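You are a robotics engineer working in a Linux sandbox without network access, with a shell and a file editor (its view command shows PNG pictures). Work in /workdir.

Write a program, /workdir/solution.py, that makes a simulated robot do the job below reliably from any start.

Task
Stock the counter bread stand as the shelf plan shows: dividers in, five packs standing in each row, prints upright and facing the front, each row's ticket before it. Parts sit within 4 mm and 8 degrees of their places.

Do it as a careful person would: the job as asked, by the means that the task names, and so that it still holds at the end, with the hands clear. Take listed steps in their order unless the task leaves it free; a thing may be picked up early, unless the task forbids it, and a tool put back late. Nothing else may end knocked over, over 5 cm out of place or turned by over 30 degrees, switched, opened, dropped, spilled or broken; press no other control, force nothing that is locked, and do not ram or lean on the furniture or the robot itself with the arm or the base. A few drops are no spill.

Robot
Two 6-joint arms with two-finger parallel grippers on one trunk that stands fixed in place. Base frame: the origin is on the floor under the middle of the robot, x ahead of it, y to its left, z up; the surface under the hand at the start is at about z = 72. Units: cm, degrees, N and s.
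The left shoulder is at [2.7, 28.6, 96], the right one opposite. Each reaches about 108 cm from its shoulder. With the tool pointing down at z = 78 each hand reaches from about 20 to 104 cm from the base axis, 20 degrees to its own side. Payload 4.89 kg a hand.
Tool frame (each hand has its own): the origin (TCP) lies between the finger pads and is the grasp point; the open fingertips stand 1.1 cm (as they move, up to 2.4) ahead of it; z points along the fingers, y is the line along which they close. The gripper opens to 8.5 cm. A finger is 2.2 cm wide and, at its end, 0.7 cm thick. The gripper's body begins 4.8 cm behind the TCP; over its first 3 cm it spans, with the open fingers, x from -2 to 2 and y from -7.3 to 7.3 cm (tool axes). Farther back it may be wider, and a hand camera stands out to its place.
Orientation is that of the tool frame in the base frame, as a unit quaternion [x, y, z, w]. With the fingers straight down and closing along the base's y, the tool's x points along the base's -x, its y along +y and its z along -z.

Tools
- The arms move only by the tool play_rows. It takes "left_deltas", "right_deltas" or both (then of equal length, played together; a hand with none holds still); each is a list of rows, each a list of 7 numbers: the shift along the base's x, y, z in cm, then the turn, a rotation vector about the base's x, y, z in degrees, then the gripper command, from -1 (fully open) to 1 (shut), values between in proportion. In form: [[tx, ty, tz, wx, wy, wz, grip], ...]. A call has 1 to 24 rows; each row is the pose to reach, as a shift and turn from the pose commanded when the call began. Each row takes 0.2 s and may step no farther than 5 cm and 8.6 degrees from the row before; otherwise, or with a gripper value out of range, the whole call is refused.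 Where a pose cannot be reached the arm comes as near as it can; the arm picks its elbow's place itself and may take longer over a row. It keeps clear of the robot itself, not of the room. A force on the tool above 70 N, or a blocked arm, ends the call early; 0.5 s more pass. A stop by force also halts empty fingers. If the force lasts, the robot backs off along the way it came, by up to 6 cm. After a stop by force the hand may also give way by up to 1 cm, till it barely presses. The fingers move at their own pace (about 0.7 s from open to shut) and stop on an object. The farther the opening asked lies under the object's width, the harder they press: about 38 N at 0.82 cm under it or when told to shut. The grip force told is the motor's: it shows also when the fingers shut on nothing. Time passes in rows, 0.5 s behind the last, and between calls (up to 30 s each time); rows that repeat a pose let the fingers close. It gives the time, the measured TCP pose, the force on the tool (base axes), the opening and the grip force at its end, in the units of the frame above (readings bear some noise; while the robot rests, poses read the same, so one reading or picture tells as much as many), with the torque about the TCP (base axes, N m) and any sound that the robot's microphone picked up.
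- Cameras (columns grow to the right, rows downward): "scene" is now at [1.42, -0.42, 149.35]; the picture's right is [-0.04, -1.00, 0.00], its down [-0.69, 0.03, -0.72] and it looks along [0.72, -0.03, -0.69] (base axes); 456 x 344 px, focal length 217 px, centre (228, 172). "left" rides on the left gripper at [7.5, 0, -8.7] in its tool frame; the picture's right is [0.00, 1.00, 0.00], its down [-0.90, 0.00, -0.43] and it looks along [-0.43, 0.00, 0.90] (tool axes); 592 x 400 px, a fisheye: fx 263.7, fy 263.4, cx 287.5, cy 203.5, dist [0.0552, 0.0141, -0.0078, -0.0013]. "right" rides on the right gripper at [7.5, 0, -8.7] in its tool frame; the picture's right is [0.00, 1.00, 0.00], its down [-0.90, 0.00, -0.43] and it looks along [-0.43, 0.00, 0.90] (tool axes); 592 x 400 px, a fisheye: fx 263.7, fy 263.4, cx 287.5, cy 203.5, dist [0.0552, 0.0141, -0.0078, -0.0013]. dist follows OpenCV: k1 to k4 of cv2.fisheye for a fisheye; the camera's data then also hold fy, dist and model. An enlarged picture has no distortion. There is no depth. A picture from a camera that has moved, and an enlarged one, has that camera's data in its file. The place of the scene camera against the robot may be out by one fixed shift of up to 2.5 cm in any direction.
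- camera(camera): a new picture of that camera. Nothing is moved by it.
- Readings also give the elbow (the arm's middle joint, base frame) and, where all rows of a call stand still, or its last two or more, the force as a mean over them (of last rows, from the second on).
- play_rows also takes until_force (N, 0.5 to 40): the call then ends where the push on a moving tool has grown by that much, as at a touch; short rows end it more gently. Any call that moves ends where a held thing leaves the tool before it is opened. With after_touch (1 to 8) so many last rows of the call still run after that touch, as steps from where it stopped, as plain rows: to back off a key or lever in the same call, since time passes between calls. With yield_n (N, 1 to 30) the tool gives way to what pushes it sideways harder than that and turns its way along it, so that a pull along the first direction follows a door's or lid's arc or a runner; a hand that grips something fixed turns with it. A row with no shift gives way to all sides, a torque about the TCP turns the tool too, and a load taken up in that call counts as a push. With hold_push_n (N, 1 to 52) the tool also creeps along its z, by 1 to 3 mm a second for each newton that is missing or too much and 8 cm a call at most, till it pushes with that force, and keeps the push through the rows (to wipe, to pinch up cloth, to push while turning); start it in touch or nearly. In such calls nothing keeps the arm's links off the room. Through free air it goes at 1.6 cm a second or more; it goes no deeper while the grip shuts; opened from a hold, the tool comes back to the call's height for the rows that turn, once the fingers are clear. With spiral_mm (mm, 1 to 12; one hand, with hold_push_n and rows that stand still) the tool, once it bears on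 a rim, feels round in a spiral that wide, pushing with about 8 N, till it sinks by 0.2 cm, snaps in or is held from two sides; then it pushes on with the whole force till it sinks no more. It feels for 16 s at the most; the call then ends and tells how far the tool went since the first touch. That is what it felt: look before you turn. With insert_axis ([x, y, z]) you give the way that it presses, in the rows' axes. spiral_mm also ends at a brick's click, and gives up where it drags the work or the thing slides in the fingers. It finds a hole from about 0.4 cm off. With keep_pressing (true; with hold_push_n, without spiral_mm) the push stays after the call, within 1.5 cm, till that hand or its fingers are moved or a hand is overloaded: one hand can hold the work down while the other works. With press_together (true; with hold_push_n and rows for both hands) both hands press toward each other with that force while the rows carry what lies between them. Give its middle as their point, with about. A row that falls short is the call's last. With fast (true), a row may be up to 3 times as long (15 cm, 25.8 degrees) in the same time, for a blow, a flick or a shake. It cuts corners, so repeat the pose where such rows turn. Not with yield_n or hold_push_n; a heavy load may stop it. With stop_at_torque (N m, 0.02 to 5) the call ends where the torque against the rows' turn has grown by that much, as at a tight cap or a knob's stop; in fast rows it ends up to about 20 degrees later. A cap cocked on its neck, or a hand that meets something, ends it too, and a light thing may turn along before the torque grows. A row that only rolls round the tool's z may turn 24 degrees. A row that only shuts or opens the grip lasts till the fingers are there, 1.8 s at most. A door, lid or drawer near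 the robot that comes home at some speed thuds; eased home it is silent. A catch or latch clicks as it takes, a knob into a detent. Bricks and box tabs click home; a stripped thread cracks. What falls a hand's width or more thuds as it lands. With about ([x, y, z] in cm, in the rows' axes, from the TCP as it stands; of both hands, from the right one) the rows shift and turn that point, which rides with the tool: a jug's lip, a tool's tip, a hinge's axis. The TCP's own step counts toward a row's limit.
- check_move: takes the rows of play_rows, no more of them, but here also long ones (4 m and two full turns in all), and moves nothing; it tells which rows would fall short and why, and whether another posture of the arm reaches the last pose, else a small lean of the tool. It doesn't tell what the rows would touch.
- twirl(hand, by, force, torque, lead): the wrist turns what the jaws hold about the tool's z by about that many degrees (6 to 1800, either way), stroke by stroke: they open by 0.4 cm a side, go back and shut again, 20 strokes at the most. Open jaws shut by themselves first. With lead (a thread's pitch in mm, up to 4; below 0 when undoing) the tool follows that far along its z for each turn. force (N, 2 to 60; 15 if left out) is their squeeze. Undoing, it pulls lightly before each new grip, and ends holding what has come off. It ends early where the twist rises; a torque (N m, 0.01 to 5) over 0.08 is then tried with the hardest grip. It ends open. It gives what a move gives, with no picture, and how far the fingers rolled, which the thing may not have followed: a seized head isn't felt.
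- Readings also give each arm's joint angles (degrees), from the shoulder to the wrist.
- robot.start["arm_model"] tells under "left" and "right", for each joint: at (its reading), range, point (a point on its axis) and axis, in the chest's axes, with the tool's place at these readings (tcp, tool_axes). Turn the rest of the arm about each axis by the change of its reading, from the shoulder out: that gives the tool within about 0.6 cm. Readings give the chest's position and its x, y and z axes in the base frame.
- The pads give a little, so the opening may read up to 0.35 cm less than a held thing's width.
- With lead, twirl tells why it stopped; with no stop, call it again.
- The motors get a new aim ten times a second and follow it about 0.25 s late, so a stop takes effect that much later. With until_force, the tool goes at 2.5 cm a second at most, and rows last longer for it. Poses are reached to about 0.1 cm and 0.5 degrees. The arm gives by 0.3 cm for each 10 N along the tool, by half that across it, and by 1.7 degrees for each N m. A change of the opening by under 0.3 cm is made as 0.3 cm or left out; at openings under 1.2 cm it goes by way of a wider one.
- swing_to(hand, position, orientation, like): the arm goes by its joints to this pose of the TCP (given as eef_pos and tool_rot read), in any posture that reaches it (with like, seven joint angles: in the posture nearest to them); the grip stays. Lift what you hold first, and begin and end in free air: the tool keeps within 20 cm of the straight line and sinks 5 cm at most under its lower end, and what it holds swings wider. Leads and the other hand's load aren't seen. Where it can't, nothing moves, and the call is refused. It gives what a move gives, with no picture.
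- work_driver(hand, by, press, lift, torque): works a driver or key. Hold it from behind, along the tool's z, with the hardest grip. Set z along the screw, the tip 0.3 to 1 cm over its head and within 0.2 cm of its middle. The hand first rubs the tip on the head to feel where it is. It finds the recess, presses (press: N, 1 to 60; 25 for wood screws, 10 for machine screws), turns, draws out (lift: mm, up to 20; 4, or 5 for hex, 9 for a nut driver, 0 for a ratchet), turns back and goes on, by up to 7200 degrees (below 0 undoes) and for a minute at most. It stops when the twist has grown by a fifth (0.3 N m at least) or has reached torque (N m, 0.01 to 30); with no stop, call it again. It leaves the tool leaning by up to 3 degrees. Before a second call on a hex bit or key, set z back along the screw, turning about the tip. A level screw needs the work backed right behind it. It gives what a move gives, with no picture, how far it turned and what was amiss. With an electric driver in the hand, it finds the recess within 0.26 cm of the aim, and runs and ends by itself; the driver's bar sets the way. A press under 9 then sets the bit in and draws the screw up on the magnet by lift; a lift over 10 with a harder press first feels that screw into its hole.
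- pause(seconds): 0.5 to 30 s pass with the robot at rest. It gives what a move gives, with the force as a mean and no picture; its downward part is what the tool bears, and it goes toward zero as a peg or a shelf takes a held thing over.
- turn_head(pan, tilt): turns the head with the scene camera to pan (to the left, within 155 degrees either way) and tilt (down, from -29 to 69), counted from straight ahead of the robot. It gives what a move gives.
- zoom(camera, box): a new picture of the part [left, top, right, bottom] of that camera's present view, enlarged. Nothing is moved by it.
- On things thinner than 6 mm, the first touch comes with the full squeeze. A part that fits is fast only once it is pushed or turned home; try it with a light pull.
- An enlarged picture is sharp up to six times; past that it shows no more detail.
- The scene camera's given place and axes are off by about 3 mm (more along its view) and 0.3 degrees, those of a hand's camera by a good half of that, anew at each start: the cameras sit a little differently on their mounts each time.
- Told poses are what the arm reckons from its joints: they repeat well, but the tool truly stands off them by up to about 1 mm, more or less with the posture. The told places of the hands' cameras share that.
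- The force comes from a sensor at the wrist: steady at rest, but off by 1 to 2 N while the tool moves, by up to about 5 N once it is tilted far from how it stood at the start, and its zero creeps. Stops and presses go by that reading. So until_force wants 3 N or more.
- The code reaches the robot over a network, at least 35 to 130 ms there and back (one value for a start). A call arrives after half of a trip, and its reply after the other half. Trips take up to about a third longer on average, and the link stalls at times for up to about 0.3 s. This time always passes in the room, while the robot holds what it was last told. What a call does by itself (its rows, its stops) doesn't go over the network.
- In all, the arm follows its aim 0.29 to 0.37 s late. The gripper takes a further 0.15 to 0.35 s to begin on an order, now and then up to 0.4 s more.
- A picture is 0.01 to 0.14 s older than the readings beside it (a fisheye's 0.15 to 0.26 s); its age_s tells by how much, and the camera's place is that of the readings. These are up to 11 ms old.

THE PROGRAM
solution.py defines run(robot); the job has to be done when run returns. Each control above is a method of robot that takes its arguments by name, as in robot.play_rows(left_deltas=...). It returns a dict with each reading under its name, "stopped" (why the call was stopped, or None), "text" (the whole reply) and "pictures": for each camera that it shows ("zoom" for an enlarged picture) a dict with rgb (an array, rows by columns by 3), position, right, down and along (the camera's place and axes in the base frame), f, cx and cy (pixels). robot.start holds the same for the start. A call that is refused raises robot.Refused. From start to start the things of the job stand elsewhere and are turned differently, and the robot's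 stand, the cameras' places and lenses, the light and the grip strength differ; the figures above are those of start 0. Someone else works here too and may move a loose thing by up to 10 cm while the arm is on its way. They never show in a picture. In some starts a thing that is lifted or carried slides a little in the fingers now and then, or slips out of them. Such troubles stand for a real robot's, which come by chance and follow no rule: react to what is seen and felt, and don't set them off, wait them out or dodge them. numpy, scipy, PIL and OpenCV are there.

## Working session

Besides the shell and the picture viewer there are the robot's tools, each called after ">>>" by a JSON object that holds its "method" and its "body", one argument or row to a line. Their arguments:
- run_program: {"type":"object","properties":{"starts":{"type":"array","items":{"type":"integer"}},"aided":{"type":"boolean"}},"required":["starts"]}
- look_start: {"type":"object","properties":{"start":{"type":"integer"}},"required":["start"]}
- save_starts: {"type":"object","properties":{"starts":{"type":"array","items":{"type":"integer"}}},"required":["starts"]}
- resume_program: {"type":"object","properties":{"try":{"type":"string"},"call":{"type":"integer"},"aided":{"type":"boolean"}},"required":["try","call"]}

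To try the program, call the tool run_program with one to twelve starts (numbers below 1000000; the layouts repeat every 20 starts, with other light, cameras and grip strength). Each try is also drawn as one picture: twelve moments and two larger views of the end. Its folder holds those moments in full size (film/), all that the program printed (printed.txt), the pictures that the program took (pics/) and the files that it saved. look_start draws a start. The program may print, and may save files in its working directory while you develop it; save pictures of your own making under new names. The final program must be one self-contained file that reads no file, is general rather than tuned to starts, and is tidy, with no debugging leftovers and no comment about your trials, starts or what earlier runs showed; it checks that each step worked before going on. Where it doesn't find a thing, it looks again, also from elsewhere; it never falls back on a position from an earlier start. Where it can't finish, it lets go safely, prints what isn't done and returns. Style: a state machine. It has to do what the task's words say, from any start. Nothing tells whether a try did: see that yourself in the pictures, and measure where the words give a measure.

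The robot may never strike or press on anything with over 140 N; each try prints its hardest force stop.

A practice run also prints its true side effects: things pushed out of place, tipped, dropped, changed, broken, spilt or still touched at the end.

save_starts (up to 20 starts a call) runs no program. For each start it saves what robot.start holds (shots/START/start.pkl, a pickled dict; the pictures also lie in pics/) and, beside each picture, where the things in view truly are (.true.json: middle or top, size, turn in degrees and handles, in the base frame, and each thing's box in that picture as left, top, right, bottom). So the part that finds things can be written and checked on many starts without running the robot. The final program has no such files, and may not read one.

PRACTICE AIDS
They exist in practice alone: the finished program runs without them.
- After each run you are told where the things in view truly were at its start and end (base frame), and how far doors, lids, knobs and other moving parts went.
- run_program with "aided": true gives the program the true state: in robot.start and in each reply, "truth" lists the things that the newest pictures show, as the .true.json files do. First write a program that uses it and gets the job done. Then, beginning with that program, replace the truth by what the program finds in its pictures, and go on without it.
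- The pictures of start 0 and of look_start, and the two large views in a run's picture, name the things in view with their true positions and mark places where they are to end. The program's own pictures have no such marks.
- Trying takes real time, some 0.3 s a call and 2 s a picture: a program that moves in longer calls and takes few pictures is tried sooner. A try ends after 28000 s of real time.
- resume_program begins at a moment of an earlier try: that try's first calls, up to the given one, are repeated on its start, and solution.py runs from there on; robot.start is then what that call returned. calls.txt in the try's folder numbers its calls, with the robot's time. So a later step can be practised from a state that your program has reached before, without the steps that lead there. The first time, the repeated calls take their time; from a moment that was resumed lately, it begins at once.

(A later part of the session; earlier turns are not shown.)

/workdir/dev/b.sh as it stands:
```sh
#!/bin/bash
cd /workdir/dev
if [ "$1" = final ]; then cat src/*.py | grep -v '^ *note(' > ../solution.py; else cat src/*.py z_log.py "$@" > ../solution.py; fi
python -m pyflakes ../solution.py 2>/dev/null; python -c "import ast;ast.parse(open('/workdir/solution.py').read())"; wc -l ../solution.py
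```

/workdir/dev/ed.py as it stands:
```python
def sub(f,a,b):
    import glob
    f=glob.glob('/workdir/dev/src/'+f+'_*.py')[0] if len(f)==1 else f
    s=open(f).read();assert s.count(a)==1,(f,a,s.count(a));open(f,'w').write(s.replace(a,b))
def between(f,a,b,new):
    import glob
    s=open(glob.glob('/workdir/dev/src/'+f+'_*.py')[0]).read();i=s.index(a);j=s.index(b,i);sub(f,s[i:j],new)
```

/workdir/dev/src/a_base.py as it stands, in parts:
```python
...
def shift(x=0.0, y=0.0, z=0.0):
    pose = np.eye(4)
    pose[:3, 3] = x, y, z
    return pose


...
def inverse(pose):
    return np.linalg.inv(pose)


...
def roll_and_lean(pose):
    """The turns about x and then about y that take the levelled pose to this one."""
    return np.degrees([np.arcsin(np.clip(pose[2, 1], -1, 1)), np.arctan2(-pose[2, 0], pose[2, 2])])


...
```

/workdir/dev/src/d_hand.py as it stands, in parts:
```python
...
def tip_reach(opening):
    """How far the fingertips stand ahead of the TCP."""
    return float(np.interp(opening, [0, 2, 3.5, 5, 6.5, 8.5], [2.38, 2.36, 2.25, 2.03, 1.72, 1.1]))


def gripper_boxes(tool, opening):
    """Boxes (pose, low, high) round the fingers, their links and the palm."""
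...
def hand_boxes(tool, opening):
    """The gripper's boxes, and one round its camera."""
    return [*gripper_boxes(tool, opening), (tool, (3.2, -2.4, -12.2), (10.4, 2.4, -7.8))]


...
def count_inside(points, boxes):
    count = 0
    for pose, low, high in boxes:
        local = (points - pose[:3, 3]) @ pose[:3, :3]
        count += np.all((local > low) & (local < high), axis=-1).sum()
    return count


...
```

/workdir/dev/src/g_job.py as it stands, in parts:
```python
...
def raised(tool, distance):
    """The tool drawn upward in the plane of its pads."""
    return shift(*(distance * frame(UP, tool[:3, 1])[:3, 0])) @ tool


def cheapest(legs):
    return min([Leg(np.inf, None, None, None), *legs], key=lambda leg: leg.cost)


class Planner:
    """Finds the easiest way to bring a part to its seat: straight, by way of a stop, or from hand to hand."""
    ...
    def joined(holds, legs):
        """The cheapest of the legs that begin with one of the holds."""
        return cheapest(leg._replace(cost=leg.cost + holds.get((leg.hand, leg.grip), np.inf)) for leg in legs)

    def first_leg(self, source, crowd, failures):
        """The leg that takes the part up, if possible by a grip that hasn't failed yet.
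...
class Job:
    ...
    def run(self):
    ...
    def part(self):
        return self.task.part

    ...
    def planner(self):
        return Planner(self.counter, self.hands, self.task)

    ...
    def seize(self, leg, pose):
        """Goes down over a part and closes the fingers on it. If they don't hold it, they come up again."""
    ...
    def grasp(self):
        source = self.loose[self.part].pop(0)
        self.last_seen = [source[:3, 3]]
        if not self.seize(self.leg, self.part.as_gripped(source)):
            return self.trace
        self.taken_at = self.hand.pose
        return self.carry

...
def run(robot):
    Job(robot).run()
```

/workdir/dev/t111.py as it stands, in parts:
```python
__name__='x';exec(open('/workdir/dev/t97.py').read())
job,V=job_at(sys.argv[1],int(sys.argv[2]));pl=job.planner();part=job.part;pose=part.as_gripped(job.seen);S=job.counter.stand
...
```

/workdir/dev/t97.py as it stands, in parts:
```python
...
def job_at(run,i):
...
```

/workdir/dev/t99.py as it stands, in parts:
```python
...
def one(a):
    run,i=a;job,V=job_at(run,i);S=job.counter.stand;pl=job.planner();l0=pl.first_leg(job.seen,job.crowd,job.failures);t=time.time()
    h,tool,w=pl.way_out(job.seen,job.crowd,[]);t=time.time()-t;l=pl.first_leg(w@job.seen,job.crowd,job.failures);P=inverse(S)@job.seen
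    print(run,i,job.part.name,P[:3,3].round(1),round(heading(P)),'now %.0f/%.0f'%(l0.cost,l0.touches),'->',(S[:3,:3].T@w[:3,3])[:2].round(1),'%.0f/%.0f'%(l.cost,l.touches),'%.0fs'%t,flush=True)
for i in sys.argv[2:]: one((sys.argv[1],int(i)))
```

View /tmp/m.png

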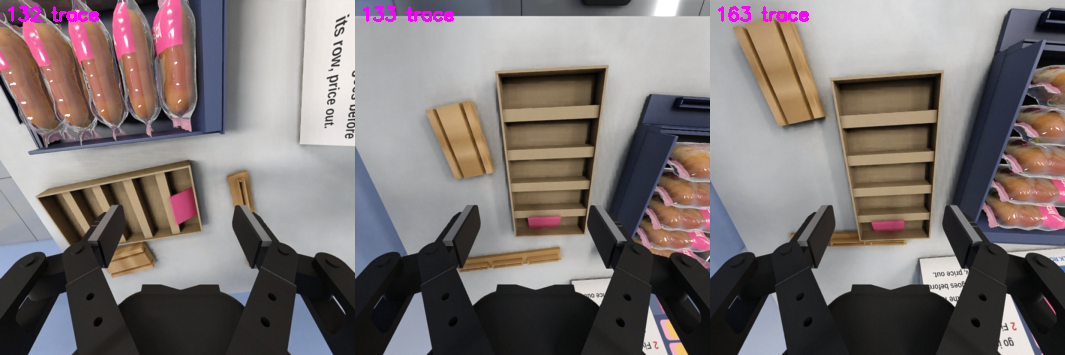

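```bash
cd /workdir/dev && python - <<'E'
import re,subprocess,collections
o=collections.defaultdict(list)
for pat in ['03[6-9]*','04*','05*','06*']:
    t=subprocess.run(['python','k.py',pat],capture_output=True,text=True).stdout
    for m in re.finditer(r'<leg \w+ (\d+) \S+ \S+ ([\d.]+)[^>]*> grasp( <seize[^>]*>)? ?(\w+)',t):
        x=float(m[2])
        if x>4: o[m[4]=='carry'].append(round(x))
for k in o: print(k,sorted(o[k]))
E
```

```text
False [4, 4, 4, 5, 5, 5, 5, 5, 5, 5, 5, 6, 6, 6, 6, 6, 6, 6, 6, 7, 8, 8, 9, 10, 10, 10, 11, 11, 13, 13, 14, 16, 16, 17, 17, 19, 19, 23, 23, 25, 27, 31, 33, 33, 35, 40, 42, 42, 43, 44, 44, 45, 47, 52, 54, 54, 54, 58, 84, 88, 89, 92, 93, 105, 114, 134, 202, 206, 208, 213, 227, 253, 255, 289, 305, 307, 333, 336, 351, 360, 376, 377, 378, 382, 428, 522]
True [5, 6, 7, 8, 8, 9, 10, 10, 11, 11, 11, 11, 11, 11, 11, 11, 12, 12, 12, 12, 12, 12, 12, 13, 13, 13, 13, 13, 14, 14, 15, 16, 16, 17, 17, 17, 17, 17, 18, 21, 22, 24, 27, 27, 29, 37, 63, 65, 77, 85, 143]
```

```bash
cd /workdir/dev && PYTHONPATH=. python - <<'E'
from ed import sub,between
between('g','''            leg, tool = self.joined({(hand, grip): cost + 2 * failures[grip]}, onward), pose @ grip.pose''','''    def way_out''','''            leg = self.joined({(hand, grip): cost + 2 * failures[grip]}, onward)
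            legs += self.through(crowd, leg, pose) if stray and leg.cost < np.inf else [leg]
        return cheapest(legs)

    @staticmethod
    def through(crowd, leg, pose):
        """The leg with the fingers coming down in the middle or a little aside, charged for the points they touch.

        Beside a hard, flat part the fingertips may stop on what it lies on."""
        grip, slack = leg.grip, 0.5 * (not leg.grip.soft)
        tool = raised(pose @ grip.pose, slack)
        jaws = (tool, (-1.2, -grip.width / 2, -3), (1.2, grip.width / 2, tip_reach(grip.width) - 1))
        pinched = count_inside(crowd, [jaws, *gripper_boxes(tool, grip.width)])
        for aside in np.array([0, -0.5, 0.5]) * (grip.ajar - grip.width - slack):
            touches = (pinched + 2 * count_inside(crowd, hand_boxes(tool @ shift(y=aside), grip.ajar))) / 3
            if touches < 120:
                yield leg._replace(cost=leg.cost + touches / 6 + abs(aside), aside=aside, touches=touches)

''')
sub('g','''        """The leg that takes the part up, if possible by a grip that hasn't failed yet.

        A stray part has a crowd of points round it. To touch fewer, the open fingers may come down a little aside."""
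''','''        """The leg that takes the part up, if possible by a grip that hasn't failed yet.

        A stray part has a crowd of points round it."""
''')
sub('g','see Planner.first_leg.','see Planner.through.')
E
./b.sh; cat > t112.py <<'E'
__name__='x';exec(open('/workdir/dev/t97.py').read())
for a in sys.argv[1:]:
    run,i=a.split(':');job,V=job_at(run,int(i));l=job.planner().first_leg(job.seen,job.crowd,job.failures);G=job.part.grips+job.part.edge_grips
    print(a,(inverse(job.counter.stand)@job.seen)[:3,3].round(1),roll_and_lean(job.seen).round(),l.grip and G.index(l.grip),'%.0f/%.0f'%(l.cost,l.touches))
E
python t112.py 064_start11:{121,124} 064_start19:{116,119} 054_start1:120 054_start3:{141,144} 054_start6:102 064_start15:{106,134,137} 064_start18:118
```

```text
2114 ../solution.py
064_start11:121 [ 4.5 -7.7  9. ] [  -1. -105.] 25 10/1
064_start11:124 [ 4.5 -7.6  9.2] [ -9. -87.] 25 10/2
064_start19:116 [ -1.1 -14.7   8.9] [ -5. -63.] 24 13/8
064_start19:119 [ -1.2 -14.5   9. ] [   2. -116.] 25 11/2
054_start1:120 [-3.8 -9.   9.2] [  1. -92.] 25 10/1
054_start3:141 [ 9.6 10.6  9.1] [  -2. -106.] 25 10/0
054_start3:144 [10.7 11.8  8.9] [  3. -74.] 25 10/0
054_start6:102 [ 10.  -12.    8.8] [   5. -111.] 25 11/2
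064_start15:106 [ 11.7 -30.8   1.3] [ -2. -57.] None inf/0
064_start15:134 [  7.6 -31.4   1.8] [  2. -55.] None inf/0
064_start15:137 [  8.2 -31.4   1.8] [  2. -54.] None inf/0
064_start18:118 [ -3.8 -23.9   3. ] [ -1. -99.] 25 10/0
```

```bash
cd /workdir/dev && cat src/c*.py src/f*.py
```

```text
# ---------------------------------------------------------------- finding shapes in pictures

class View:
    """An undistorted picture, its camera's pose, and the boxes (pose, low, high) that hide things in it."""

    def __init__(self, picture, white, correction, screens=()):
        self.pose = frame(picture["right"], picture["along"], picture["position"]) @ correction
        self.focal, self.centre = picture["f"], np.array([picture["cx"], picture["cy"]]) - 0.5
        self.colour = blurred(picture["rgb"] / white, 0.8)
        self.size = np.array(self.colour.shape[1::-1])
        self.screens = list(screens)
        self.tints, self.masks = {}, {}

    @property
    def eye(self):
        return self.pose[:3, 3]

    def project(self, points):
        local = (np.asarray(points) - self.eye) @ self.pose[:3, :3]
        return self.focal * local[..., :2] / np.maximum(local[..., 2:], 1.0) + self.centre

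    def project_each(self, poses, points):
        """The pixels of a thing's points, in one row for each of its poses."""
        local = (inverse(self.pose)[:3] @ poses).astype(np.float32)
        points = local[..., :3] @ points.T.astype(np.float32) + local[..., 3:]
        return self.focal * (points[:, :2] / points[:, 2:]).transpose(0, 2, 1) + self.centre

    def directions_from(self, poses):
        """The way to the camera in the axes of each pose."""
        return np.einsum("nij,ni->nj", poses[:, :3, :3], unit(self.eye - poses[:, :3, 3]))

    def onto(self, pixels, height):
        """Where the rays through the pixels meet a level plane."""
        rays = (np.asarray(pixels) - self.centre) / self.focal @ self.pose[:3, :2].T + self.pose[:3, 2]
        return self.eye + rays * (height - self.eye[2]) / np.minimum(rays[..., 2:], -1e-3)

    def shows(self, points, screens=()):
        pixels = self.project(points)
        shown = np.all((pixels > 3) & (pixels < self.size - 4), axis=1) & ((points - self.eye) @ self.pose[:3, 2] > 1)
        for pose, low, high in [*self.screens, *screens]:
            eye = apply(inverse(pose), self.eye)
            shares = (np.array([low, high]) - eye)[:, None] / (apply(inverse(pose), points) - eye + 1e-9)
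            entry, leave = shares.min(0).max(1), shares.max(0).min(1)
            shown &= (entry > np.minimum(leave, 1)) | (leave < 0)
        return shown

    def unhidden(self):
        """A picture that is white where no screen hides the counter."""
        grid = np.stack(np.meshgrid(*(np.arange(2, size, 4) for size in self.size)), axis=-1)
        shown = self.shows(self.onto(grid, TABLE_Z + 3).reshape(-1, 3)).reshape(grid.shape[:2])
        return cv2.resize(shown.astype(np.float32), self.size.tolist())

    def tint(self, paint):
        if paint not in self.tints:
            self.tints[paint] = tint(paint, self.colour)
        return self.tints[paint]

    def mask(self, paint):
        if paint not in self.masks:
            self.masks[paint] = np.clip(5 * self.tint(paint) - 2.5, 0, 1)
        return self.masks[paint]

    def painted(self, paint, points):
        """The share of the points that look painted."""
        return float(sample(self.mask(paint), self.project(points)[None]).mean())

    def draw(self, shape, pose):
        """The shape as a small black and white picture, and the pixel at its top left."""
        pixels = np.clip(self.project(apply(pose, shape.starts)), -self.size, 2 * self.size)
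        corner = np.clip(pixels.min(0), 0, self.size).astype(int) - 6
        canvas = np.zeros((np.clip(pixels.max(0), 0, self.size).astype(int) + 7 - corner)[::-1], np.uint8)
        for index in np.flatnonzero(shape.facing(apply(inverse(pose), self.eye))):
            cv2.fillConvexPoly(canvas, (16 * (pixels[shape.owners == index] - corner)).astype(np.int32), 1, shift=4)
        return canvas, corner

    def cover(self, things):
        """Which pixels lie on or next to the things, each a shape and its pose."""
        canvas = np.zeros(self.size[::-1], np.uint8)
        for drawn, corner in itertools.starmap(self.draw, things):
            canvas |= cv2.warpAffine(drawn, np.column_stack([np.eye(2), corner]), self.size.tolist())
        return cv2.dilate(canvas, np.ones((15, 15))) > 0

    def spots(self, paint, height, cell):
        """Places on the counter, one to a cell of that size, where the paint shows at that height."""
        points = self.onto(np.argwhere(self.mask(paint)[::2, ::2] > 0.5)[:, ::-1] * 2, height)
        points = points[on_counter(points)]
        points = points[self.shows(points)]
        _, cells, counts = np.unique(np.round(points[:, :2] / cell), axis=0, return_inverse=True, return_counts=True)
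        return [points[cells.ravel() == index].mean(0) for index in np.argsort(-counts) if counts[index] >= 5]


def on_counter(points):
    return (np.abs(points[..., 0] - 80) < 42) & (np.abs(points[..., 1]) < 80)


def blurred(image, blur):
    return cv2.GaussianBlur(image.astype(np.float32), (0, 0), blur)


def ramp(values, none, full):
    return np.clip((values - none) / (full - none), 0, 1)


def sample(image, pixels):
    return cv2.remap(image, pixels.astype(np.float32), None, cv2.INTER_LINEAR, borderMode=cv2.BORDER_REPLICATE)


class Outline:
    """Points on a shape's visible outline, each paired with the nearest edge of its paint in a view."""

    def __init__(self, shape, pose, view, reach, screens=()):
        starts, ends = shape.contour(apply(inverse(pose), view.eye))
        runs = view.project(apply(pose, ends)) - view.project(apply(pose, starts))
        counts = np.clip(np.round(np.linalg.norm(runs, axis=1) / 4), shape.points, 60).astype(int)
        edge = np.repeat(np.arange(len(counts)), counts)
        shares = (np.arange(len(edge)) - (np.cumsum(counts) - counts)[edge] + 0.5) / counts[edge]
        points = starts[edge] + shares[:, None] * (ends - starts)[edge]
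        normals = unit(runs[edge, ::-1] * [-1, 1])
        pixels = view.project(apply(pose, points))
        canvas, corner = view.draw(shape, pose)
        beside = np.clip(np.round(pixels + 2.2 * normals - corner), 0, np.array(canvas.shape[::-1]) - 1).astype(int)
        kept = view.shows(apply(pose, points), screens) & (canvas[beside[:, 1], beside[:, 0]] == 0)
        self.view, self.count = view, int(kept.sum())
        points, pixels, normals = points[kept], pixels[kept], normals[kept]
        offsets = self.edge_offsets(shape.paint, pixels, normals, reach) if self.count else np.zeros(0)
        found = np.isfinite(offsets)
        self.points, self.normals = points[found], normals[found]
        self.edges = pixels[found] + offsets[found, None] * self.normals

    def edge_offsets(self, paint, pixels, normals, reach):
        """How far out the paint ends at each pixel, or NaN."""
        steps = np.arange(-reach - 2, reach + 3)
        lines = pixels[:, None] + steps[:, None] * normals[:, None]
        colour, painted = sample(self.view.colour, lines), sample(self.view.tint(paint), lines)
        contrast = np.linalg.norm(colour[:, 2:] - colour[:, :-2], axis=2)
        drop = painted[:, :-4] - painted[:, 4:]
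        before, peak, after = contrast[:, :-2], contrast[:, 1:-1], contrast[:, 2:]
        merit = np.where((drop > 0.3) & (peak >= before) & (peak > after) & (peak > 0.03),
                         drop * np.sqrt(peak) / (1 + (steps[2:-2] / reach) ** 2), 0)
        best = np.arange(len(merit)), merit.argmax(1)
        between = 0.5 * (before - after)[best] / np.minimum((before - 2 * peak + after)[best], -1e-6)
        return np.where(merit[best] > 0, steps[2:-2][best[1]] + between, np.nan)

    def misses(self, pose):
        return np.sum((self.view.project(apply(pose, self.points)) - self.edges) * self.normals, axis=1)


Fit = collections.namedtuple("Fit", "pose share")
FAR = (24, 12, 6, 4)    # how many pixels away the rounds of a fit look for edges when the guess is rough


def fit(shapes, views, guess, spread, screens=(), reaches=(12, 8, 5, 3), hinge=0.0):
    """Lays a shape's outline on the edges in the views, and tells what share of it was found.

    spread says how far the guess may be off along and about its levelled axes, which lie at the hinge's height."""
    pivot = levelled(guess @ shift(z=hinge))
    rest, spread, offset = inverse(pivot) @ guess, np.maximum(spread, 1e-3), np.zeros(6)

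    def misses(vector):
        return np.concatenate([outline.misses(pivot @ twist(vector) @ rest) for outline in outlines])

    for reach in reaches:
        outlines = [Outline(shape, pivot @ twist(offset) @ rest, view, reach, screens)
                    for shape in shapes for view in views]
        for _ in range(3):
            miss = misses(offset)
            slopes = np.column_stack([(misses(offset + 0.01 * axis) - miss) / 0.01 for axis in np.eye(6)])
            weighted = slopes.T / ((reach / 3) ** 2 + miss ** 2) / 4
            offset -= np.linalg.solve(weighted @ slopes + np.diag(spread ** -2), weighted @ miss + offset / spread ** 2)
    found = np.sum(1 / (1 + (1.5 * misses(offset) / reaches[-1]) ** 4))
    return Fit(pivot @ twist(offset) @ rest, found / (sum(outline.count for outline in outlines) + 3))


def slide(shape, view, guess, radius):
    """Shifts a guess sideways, by up to the radius, to where the shape best covers its paint."""
    drawn, corner = view.draw(shape, guess)
    if drawn.sum() < 12:
        return Fit(guess, 0.0)
    rim = cv2.dilate(drawn, np.ones((9, 9), np.uint8)) - drawn
    stencil = (drawn / drawn.sum() - 0.7 * rim / max(rim.sum(), 1)).astype(np.float32)
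    middle = apply(guess, shape.middles.mean(0))
    reach = int(radius * view.focal / np.linalg.norm(middle - view.eye)) + 1
    area = cv2.warpAffine(view.mask(shape.paint), np.column_stack([np.eye(2), reach - corner]),
                          (drawn.shape[1] + 2 * reach, drawn.shape[0] + 2 * reach), flags=cv2.INTER_NEAREST)
    _, cover, _, where = cv2.minMaxLoc(cv2.matchTemplate(area, stencil, cv2.TM_CCORR))
    moved = view.onto(view.project(middle) + where - reach, middle[2])
    return Fit(shift(*(moved - middle)) @ guess, cover)


def best_first(fits):
    return sorted(fits, key=lambda found: -found.share)


def search(shapes, view, guesses, radius, spread, tries=12, plausible=lambda pose: True):
    """Fits the shapes from the most promising guesses; the best fit comes first."""
    chosen = []
    for pose, cover in best_first(slide(shapes[0], view, guess, radius) for guess in guesses):
        if cover < 0.25 or len(chosen) == tries:
            break
        if plausible(pose) and not any(near(pose, other, 1.0, 5) for other in chosen):
            chosen.append(pose)
    fits = (fit(shapes, [view], pose, spread) for pose in chosen)
    return best_first(found for found in fits if plausible(found.pose))


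def headed_all_ways(spots, posture, step):
    """Guesses that put the origin of a posture at each spot."""
    return [shift(*spot) @ turn(z=angle) @ posture for spot in spots for angle in range(0, 360, step)]


# ---------------------------------------------------------------- finding a part in any posture

class Skin:
    """The paints of a part on all its sides, as shapes."""

    def __init__(self, *shapes):
        self.shapes = shapes

    def evidence(self, view, known, blur):
        """For each shape, the log odds that a pixel shows its paint and not just anything in the view.

        Pixels that are hidden, or that a known part (skin, pose) accounts for, tell nothing."""
        tones = np.log(view.colour + 0.05) @ np.array([[1, 0, 0], [-1, 1, 1], [0, -1, 0]], np.float32)
        cell = np.array([0.03, 0.03, 0.1])
        cells = tuple(np.clip(tones / cell + 40, 0, 79).astype(int).transpose(2, 0, 1))
        counts = np.zeros((80, 80, 80))
        np.add.at(counts, cells, 1)
        usual = ndimage.gaussian_filter(counts, 1)[cells] / counts.sum() / cell.prod()
        shown, odds = view.unhidden(), []
        for paint in (shape.paint for shape in self.shapes):
            tone, spread = np.array(TONES[paint], np.float32)
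            likely = sum(share * np.exp(-0.5 * np.sum(((tones - tone * (faded, faded, 1)) / spread) ** 2, axis=2))
                         for faded, share in ((1, 0.65), (0.7, 0.25), (0.45, 0.1))) / (2.5 * spread).prod()
            taken = view.cover((shape, pose) for skin, pose in known for shape in skin.shapes if shape.paint == paint)
            odds.append(shown * np.minimum(np.log(0.2 + 0.8 * likely / usual), np.where(taken, 0, 3.5)))
        return [blurred(image, blur) for image in odds]

    def likeness(self, views, evidence, poses):
        """The evidence for each pose, added up over the visible area. Film shows only where it is edge-on."""
        total = np.zeros(len(poses))
        for view, images in zip(views, evidence):
            sight = view.directions_from(poses)
            for shape, image in zip(self.shapes, images):
                seen = sight @ shape.areas.T
                if shape.paint == "film":
                    seen = 0.35 * np.linalg.norm(shape.areas, axis=1) - np.abs(seen)
                total += np.sum(sample(image, view.project_each(poses, shape.middles)) * np.maximum(seen, 0), axis=1)
        return total / len(views)


class BlankSkin(Skin):
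    """A white plate. Its outline is all that tells it from the white counter, so each of its sides has to show."""

    def __init__(self, half):
        super().__init__(Shape("white", cuboid(-half, half)))
        corners = half * [(-1, 0, -1), (1, 0, -1), (1, 0, 1), (-1, 0, 1)]
        self.rim = np.linspace(corners, np.roll(corners, -1, 0), 12, axis=1)[:, 1:-1].reshape(-1, 3)
        self.inside = half * [(x, 0, z) for x in np.linspace(-0.9, 0.9, 8) for z in (-0.55, 0.55)]

    def evidence(self, view, known, blur):
        """How far from white each pixel is, and on sharp edges of white things the way to their inside."""
        level, around = blurred(view.colour.min(2), 0.7), np.ones((7, 7))
        slopes = np.dstack(np.gradient(level)[::-1])
        slope = np.linalg.norm(slopes, axis=2)
        edge = (ramp(cv2.morphologyEx(slope, cv2.MORPH_TOPHAT, around), 0.006, 0.012)
                * ramp(cv2.dilate(level, around), 0.62, 0.87) * slope / (cv2.dilate(slope, around) + 1e-6))
        white = ramp(np.ptp(view.colour, axis=2) / (level + 0.01), 0.24, 0.12) * ramp(level, 0.4, 0.6)
        shown, free = view.unhidden(), ~view.cover((self.shapes[0], pose) for skin, pose in known if skin is self)
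        return (blurred(shown * (1 - white * free), blur),
                blurred(unit(slopes) * (shown * edge * free)[..., None] * np.hypot(blur, 1.5) / 2, blur))

    def likeness(self, views, evidence, poses):
        sides = stains = 0
        for view, (stained, edges) in zip(views, evidence):
            pixels = view.project_each(poses, self.rim)
            inward = unit(pixels[:, ::10] - pixels[:, 9::10])[..., ::-1] * [1, -1]
            facing = np.clip(view.directions_from(poses)[:, 1:2] / 0.4, -1, 1)
            sides += np.sum(sample(edges, pixels).reshape(-1, 4, 10, 2).mean(2) * inward, axis=2) * facing / len(views)
            stains += sample(stained, view.project_each(poses, self.inside)).mean(1) / len(views)
        flat = ramp(poses[:, 2, 3] - TABLE_Z, 1.3, 0.3)
        return 100 * np.prod((np.maximum(sides, 0) + 0.05) ** [0.3, 0.2, 0.3, 0.2], axis=1) - 30 * stains + 3 * flat


def locate(skin, views, guesses, known=()):
    """The pose that the views speak for most, bred from the guesses; it is none of the known ones."""
    def rated(poses):
        places = poses[:, :3, 3]
        free = np.all([np.linalg.norm(places - pose[:3, 3], axis=1) > 3 for _, pose in known], axis=0)
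        sunk = np.maximum(TABLE_Z - 0.2 - places[:, 2] - np.min(poses[:, 2, :3] @ surface.T, axis=1), 0)
        return np.where(free, skin.likeness(views, evidence, poses) - 20 * sunk, -100)

    chance, poses = np.random.default_rng(0), np.array(guesses)
    surface = np.concatenate([shape.middles for shape in skin.shapes])
    steps = [0.6] * 3 + [55 / np.linalg.norm(np.cross(surface, axis), axis=1).max() for axis in np.eye(3)]
    for blur, stride, kept, brood in ((7, 1.0, 500, 12), (4, 0.6, 150, 16), (2.5, 0.3, 30, 30), (1.6, 0.1, 6, 100)):
        evidence = [skin.evidence(view, known, blur) for view in views]
        poses = poses[np.argsort(-rated(poses))]
        _, firsts = np.unique(np.round(poses[:, :3, [1, 3]] / (stride, 3 * stride)), axis=0, return_index=True)
        poses = poses[np.sort(firsts)[:kept]]
        for _ in range(7):
            changes = [np.eye(4), turn(x=180), turn(y=180), turn(z=180),
                       *map(twist, chance.normal(0, stride, (brood - 4, 6)) * steps)]
            offspring = poses[:, None] @ np.array(changes)
            scores = rated(offspring.reshape(-1, 4, 4)).reshape(len(poses), -1)
            poses = offspring[np.arange(len(poses)), scores.argmax(1)]
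    return Fit(poses[scores.max(1).argmax()], scores.max())


def woodwork(views, spot):
    """Points in the low cartons and racks round a spot."""
    tops = filled(shift(*spot[:2], TABLE_Z + 2.2), (-13, -13, -0.1), (13, 13, 0.1))
    votes = 0
    for view in views:
        wooden = cv2.morphologyEx(view.tint("wood"), cv2.MORPH_CLOSE, np.ones((9, 9), np.uint8))
        votes += np.where(sample(wooden, view.project(tops)[None])[0] > 0.3, 1, -1) * view.shows(tops)
    return np.concatenate([tops[votes > 0] - depth * UP for depth in (0, 0.5, 1, 1.5, 2)])


def strewn(spot, radius, count=30000):
    """Poses in all postures round a spot."""
    chance, poses = np.random.default_rng(0), np.tile(np.eye(4), (count, 1, 1))
    poses[:, :3, :3] = Rotation.from_quat(chance.normal(size=(count, 4))).as_matrix()
    poses[:, :2, 3] = spot[:2] + chance.normal(0, radius / 2, (count, 2))
    poses[:, 2, 3] = spot[2] + chance.uniform(-3, 6, count)
    return poses


# ---------------------------------------------------------------- cameras

CLOSE, WIDE, WIDEST = [118, 33, 458, 373], [88, 0, 488, 400], [48, 0, 528, 400]


def white_point(pictures):
    """The colour of the counter top in the pictures."""
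    top = np.array([(x, y, TABLE_Z) for x in range(52, 100) for y in range(-60, 60)], float)
    views = [View(picture, 1.0, np.eye(4)) for picture in pictures]
    pixels = np.concatenate([sample(view.colour, view.project(top)[None])[0, view.shows(top)] for view in views])
    low, high = np.percentile(pixels.min(1), [75, 92])
    return np.median(pixels[(pixels.min(1) >= low) & (pixels.min(1) <= high)], axis=0)


class HandCamera:
    """The camera on a hand. Its true seat is found from where it sees the open finger pads."""

    def __init__(self, hand):
        self.hand = hand
        self.white, self.correction = None, np.eye(4)

    def shoot(self, box):
        return self.hand.link.call("zoom", camera=self.hand.side, box=box)["pictures"]["zoom"]

    def calibrate(self):
        """Moves the open hand to its rest; the brightest of the pictures on the way leaves only the fingers dark."""
        hand, pictures, seats = self.hand, [], []
        inward = -np.sign(hand.rest[1, 3])
        for forward, yaw in ((22, 25), (10, -20), (0, 0), (5, 45), (0, -45)):
            hand.travel(shift(x=forward) @ hand.rest @ turn(z=-inward * yaw), FULL_OPENING)
            pictures.append(self.shoot(CLOSE))
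            seats.append(untwist(inverse(hand.pose) @ View(pictures[-1], 1.0, np.eye(4)).pose))
            if len(pictures) < 3:
                continue
            self.white = white_point(pictures)
            blend = dict(pictures[0], rgb=np.max([picture["rgb"] for picture in pictures], axis=0))
            view = View(blend, self.white, np.eye(4), FINGER_BACKS)
            view.pose = twist(np.mean(seats, axis=0))
            pads = fit([OPEN_PADS], [view], np.eye(4), [0.2] * 6, reaches=(18, 10, 5, 3))
            if pads.share > 0.6:
                self.correction = inverse(view.pose) @ inverse(pads.pose) @ view.pose
                return

    def true_up(self, stand):
        """Looks at the stand before and after half a turn of the wrist, and aims the camera so that both agree."""
        hand, middle, fits = self.hand, stand[:3, 3] + 4 * UP, []
        over = hand.viewpoint(middle, 27, 13, 0)
        for roll in () if over is None else (-90, 90):
            hand.travel(over @ turn(z=roll), 0.0)
            fits.append(fit([STAND, SLOTS], [self.look()], stand, [0.3, 0.3, 0.04, 0, 0, 0.6]))
        if fits and min(found.share for found in fits) > 0.6:
            sideways = (fits[1].pose - fits[0].pose)[:3, 3] @ hand.pose[:3, 1] / 2
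            aim = turn(x=np.degrees(sideways / apply(inverse(hand.pose), middle)[2]))
            self.correction = inverse(CAMERA_ON_TOOL) @ aim @ CAMERA_ON_TOOL @ self.correction
            note("aim", sideways, fits[0].share, fits[1].share)

    def look(self, box=None):
        screens = gripper_boxes(self.hand.pose, self.hand.opening) + self.hand.tall_things
        return View(self.shoot(box or WIDE), self.white, self.correction, screens)


class SceneCamera:
    """The head camera. Its views are put together from enlarged tiles."""

    ZOOM = 4

    def __init__(self, link):
        self.link = link
        self.correction = np.eye(4)

    def look(self, points, screens=()):
        whole = self.link.call("camera", camera="scene")["pictures"]["scene"]
        plain = View(whole, 1.0, self.correction)
        tile = plain.size // self.ZOOM
        pixels = np.clip(plain.project(points), 0, plain.size)
        counts = np.maximum(np.ceil(np.ptp(pixels, axis=0) / tile), 1).astype(int)
        corner = np.clip((pixels.min(0) + pixels.max(0) - counts * tile) // 2, 0, plain.size - counts * tile)
        tiles = [[self.tile(corner + tile * (column, row), tile) for column in range(counts[0])]
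                 for row in range(counts[1])]
        joined = dict(tiles[0][0], rgb=np.vstack([np.hstack([each["rgb"] for each in row]) for row in tiles]))
        return View(joined, white_point([whole]), self.correction, screens)

    def tile(self, corner, size):
        box = [int(edge) for edge in (*corner, *(corner + size))]
        return self.link.call("zoom", camera="scene", box=box)["pictures"]["zoom"]

    def calibrate(self, view, stand):
        """Shifts the camera, and this view of it, so that it sees the stand where a hand has measured it."""
        seen = fit([STAND], [view], slide(STAND, view, stand, 5).pose, [1.5, 1.5, 1.5, 0, 0, 0.3])
        if seen.share > 0.7:
            change = inverse(view.pose) @ stand @ inverse(seen.pose) @ view.pose
            self.correction, view.pose = self.correction @ change, view.pose @ change
```

```bash
cd /workdir/dev && ./b.sh final && awk 'length>120' ../solution.py; grep -n -i -E 'truth|note\(|open\(|pickle|debug|trial|start [0-9]|run [0-9]' ../solution.py; python - <<'E'
import ast,re,collections
s=open('/workdir/solution.py').read();t=ast.parse(s)
names=set()
for n in ast.walk(t):
    if isinstance(n,(ast.FunctionDef,ast.ClassDef)): names.add(n.name)
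    if isinstance(n,ast.Name) and isinstance(n.ctx,ast.Store): names.add(n.id)
    if isinstance(n,ast.Attribute) and isinstance(n.ctx,ast.Store): names.add(n.attr)
    if isinstance(n,ast.arg): names.add(n.arg)
print([n for n in names if len(re.findall(r'\b'+n+r'\b',s))<2])
for f in ast.walk(t):
    if isinstance(f,ast.FunctionDef):
        st={n.id for n in ast.walk(f) if isinstance(n,ast.Name) and isinstance(n.ctx,ast.Store)};ld={n.id for n in ast.walk(f) if isinstance(n,ast.Name) and isinstance(n.ctx,ast.Load)}
        if st-ld-{'_'}: print(f.name,st-ld)
E
cp ../solution.py bak/final065.py; cp -r src bak/src065
```

```text
2020 ../solution.py
[]
```

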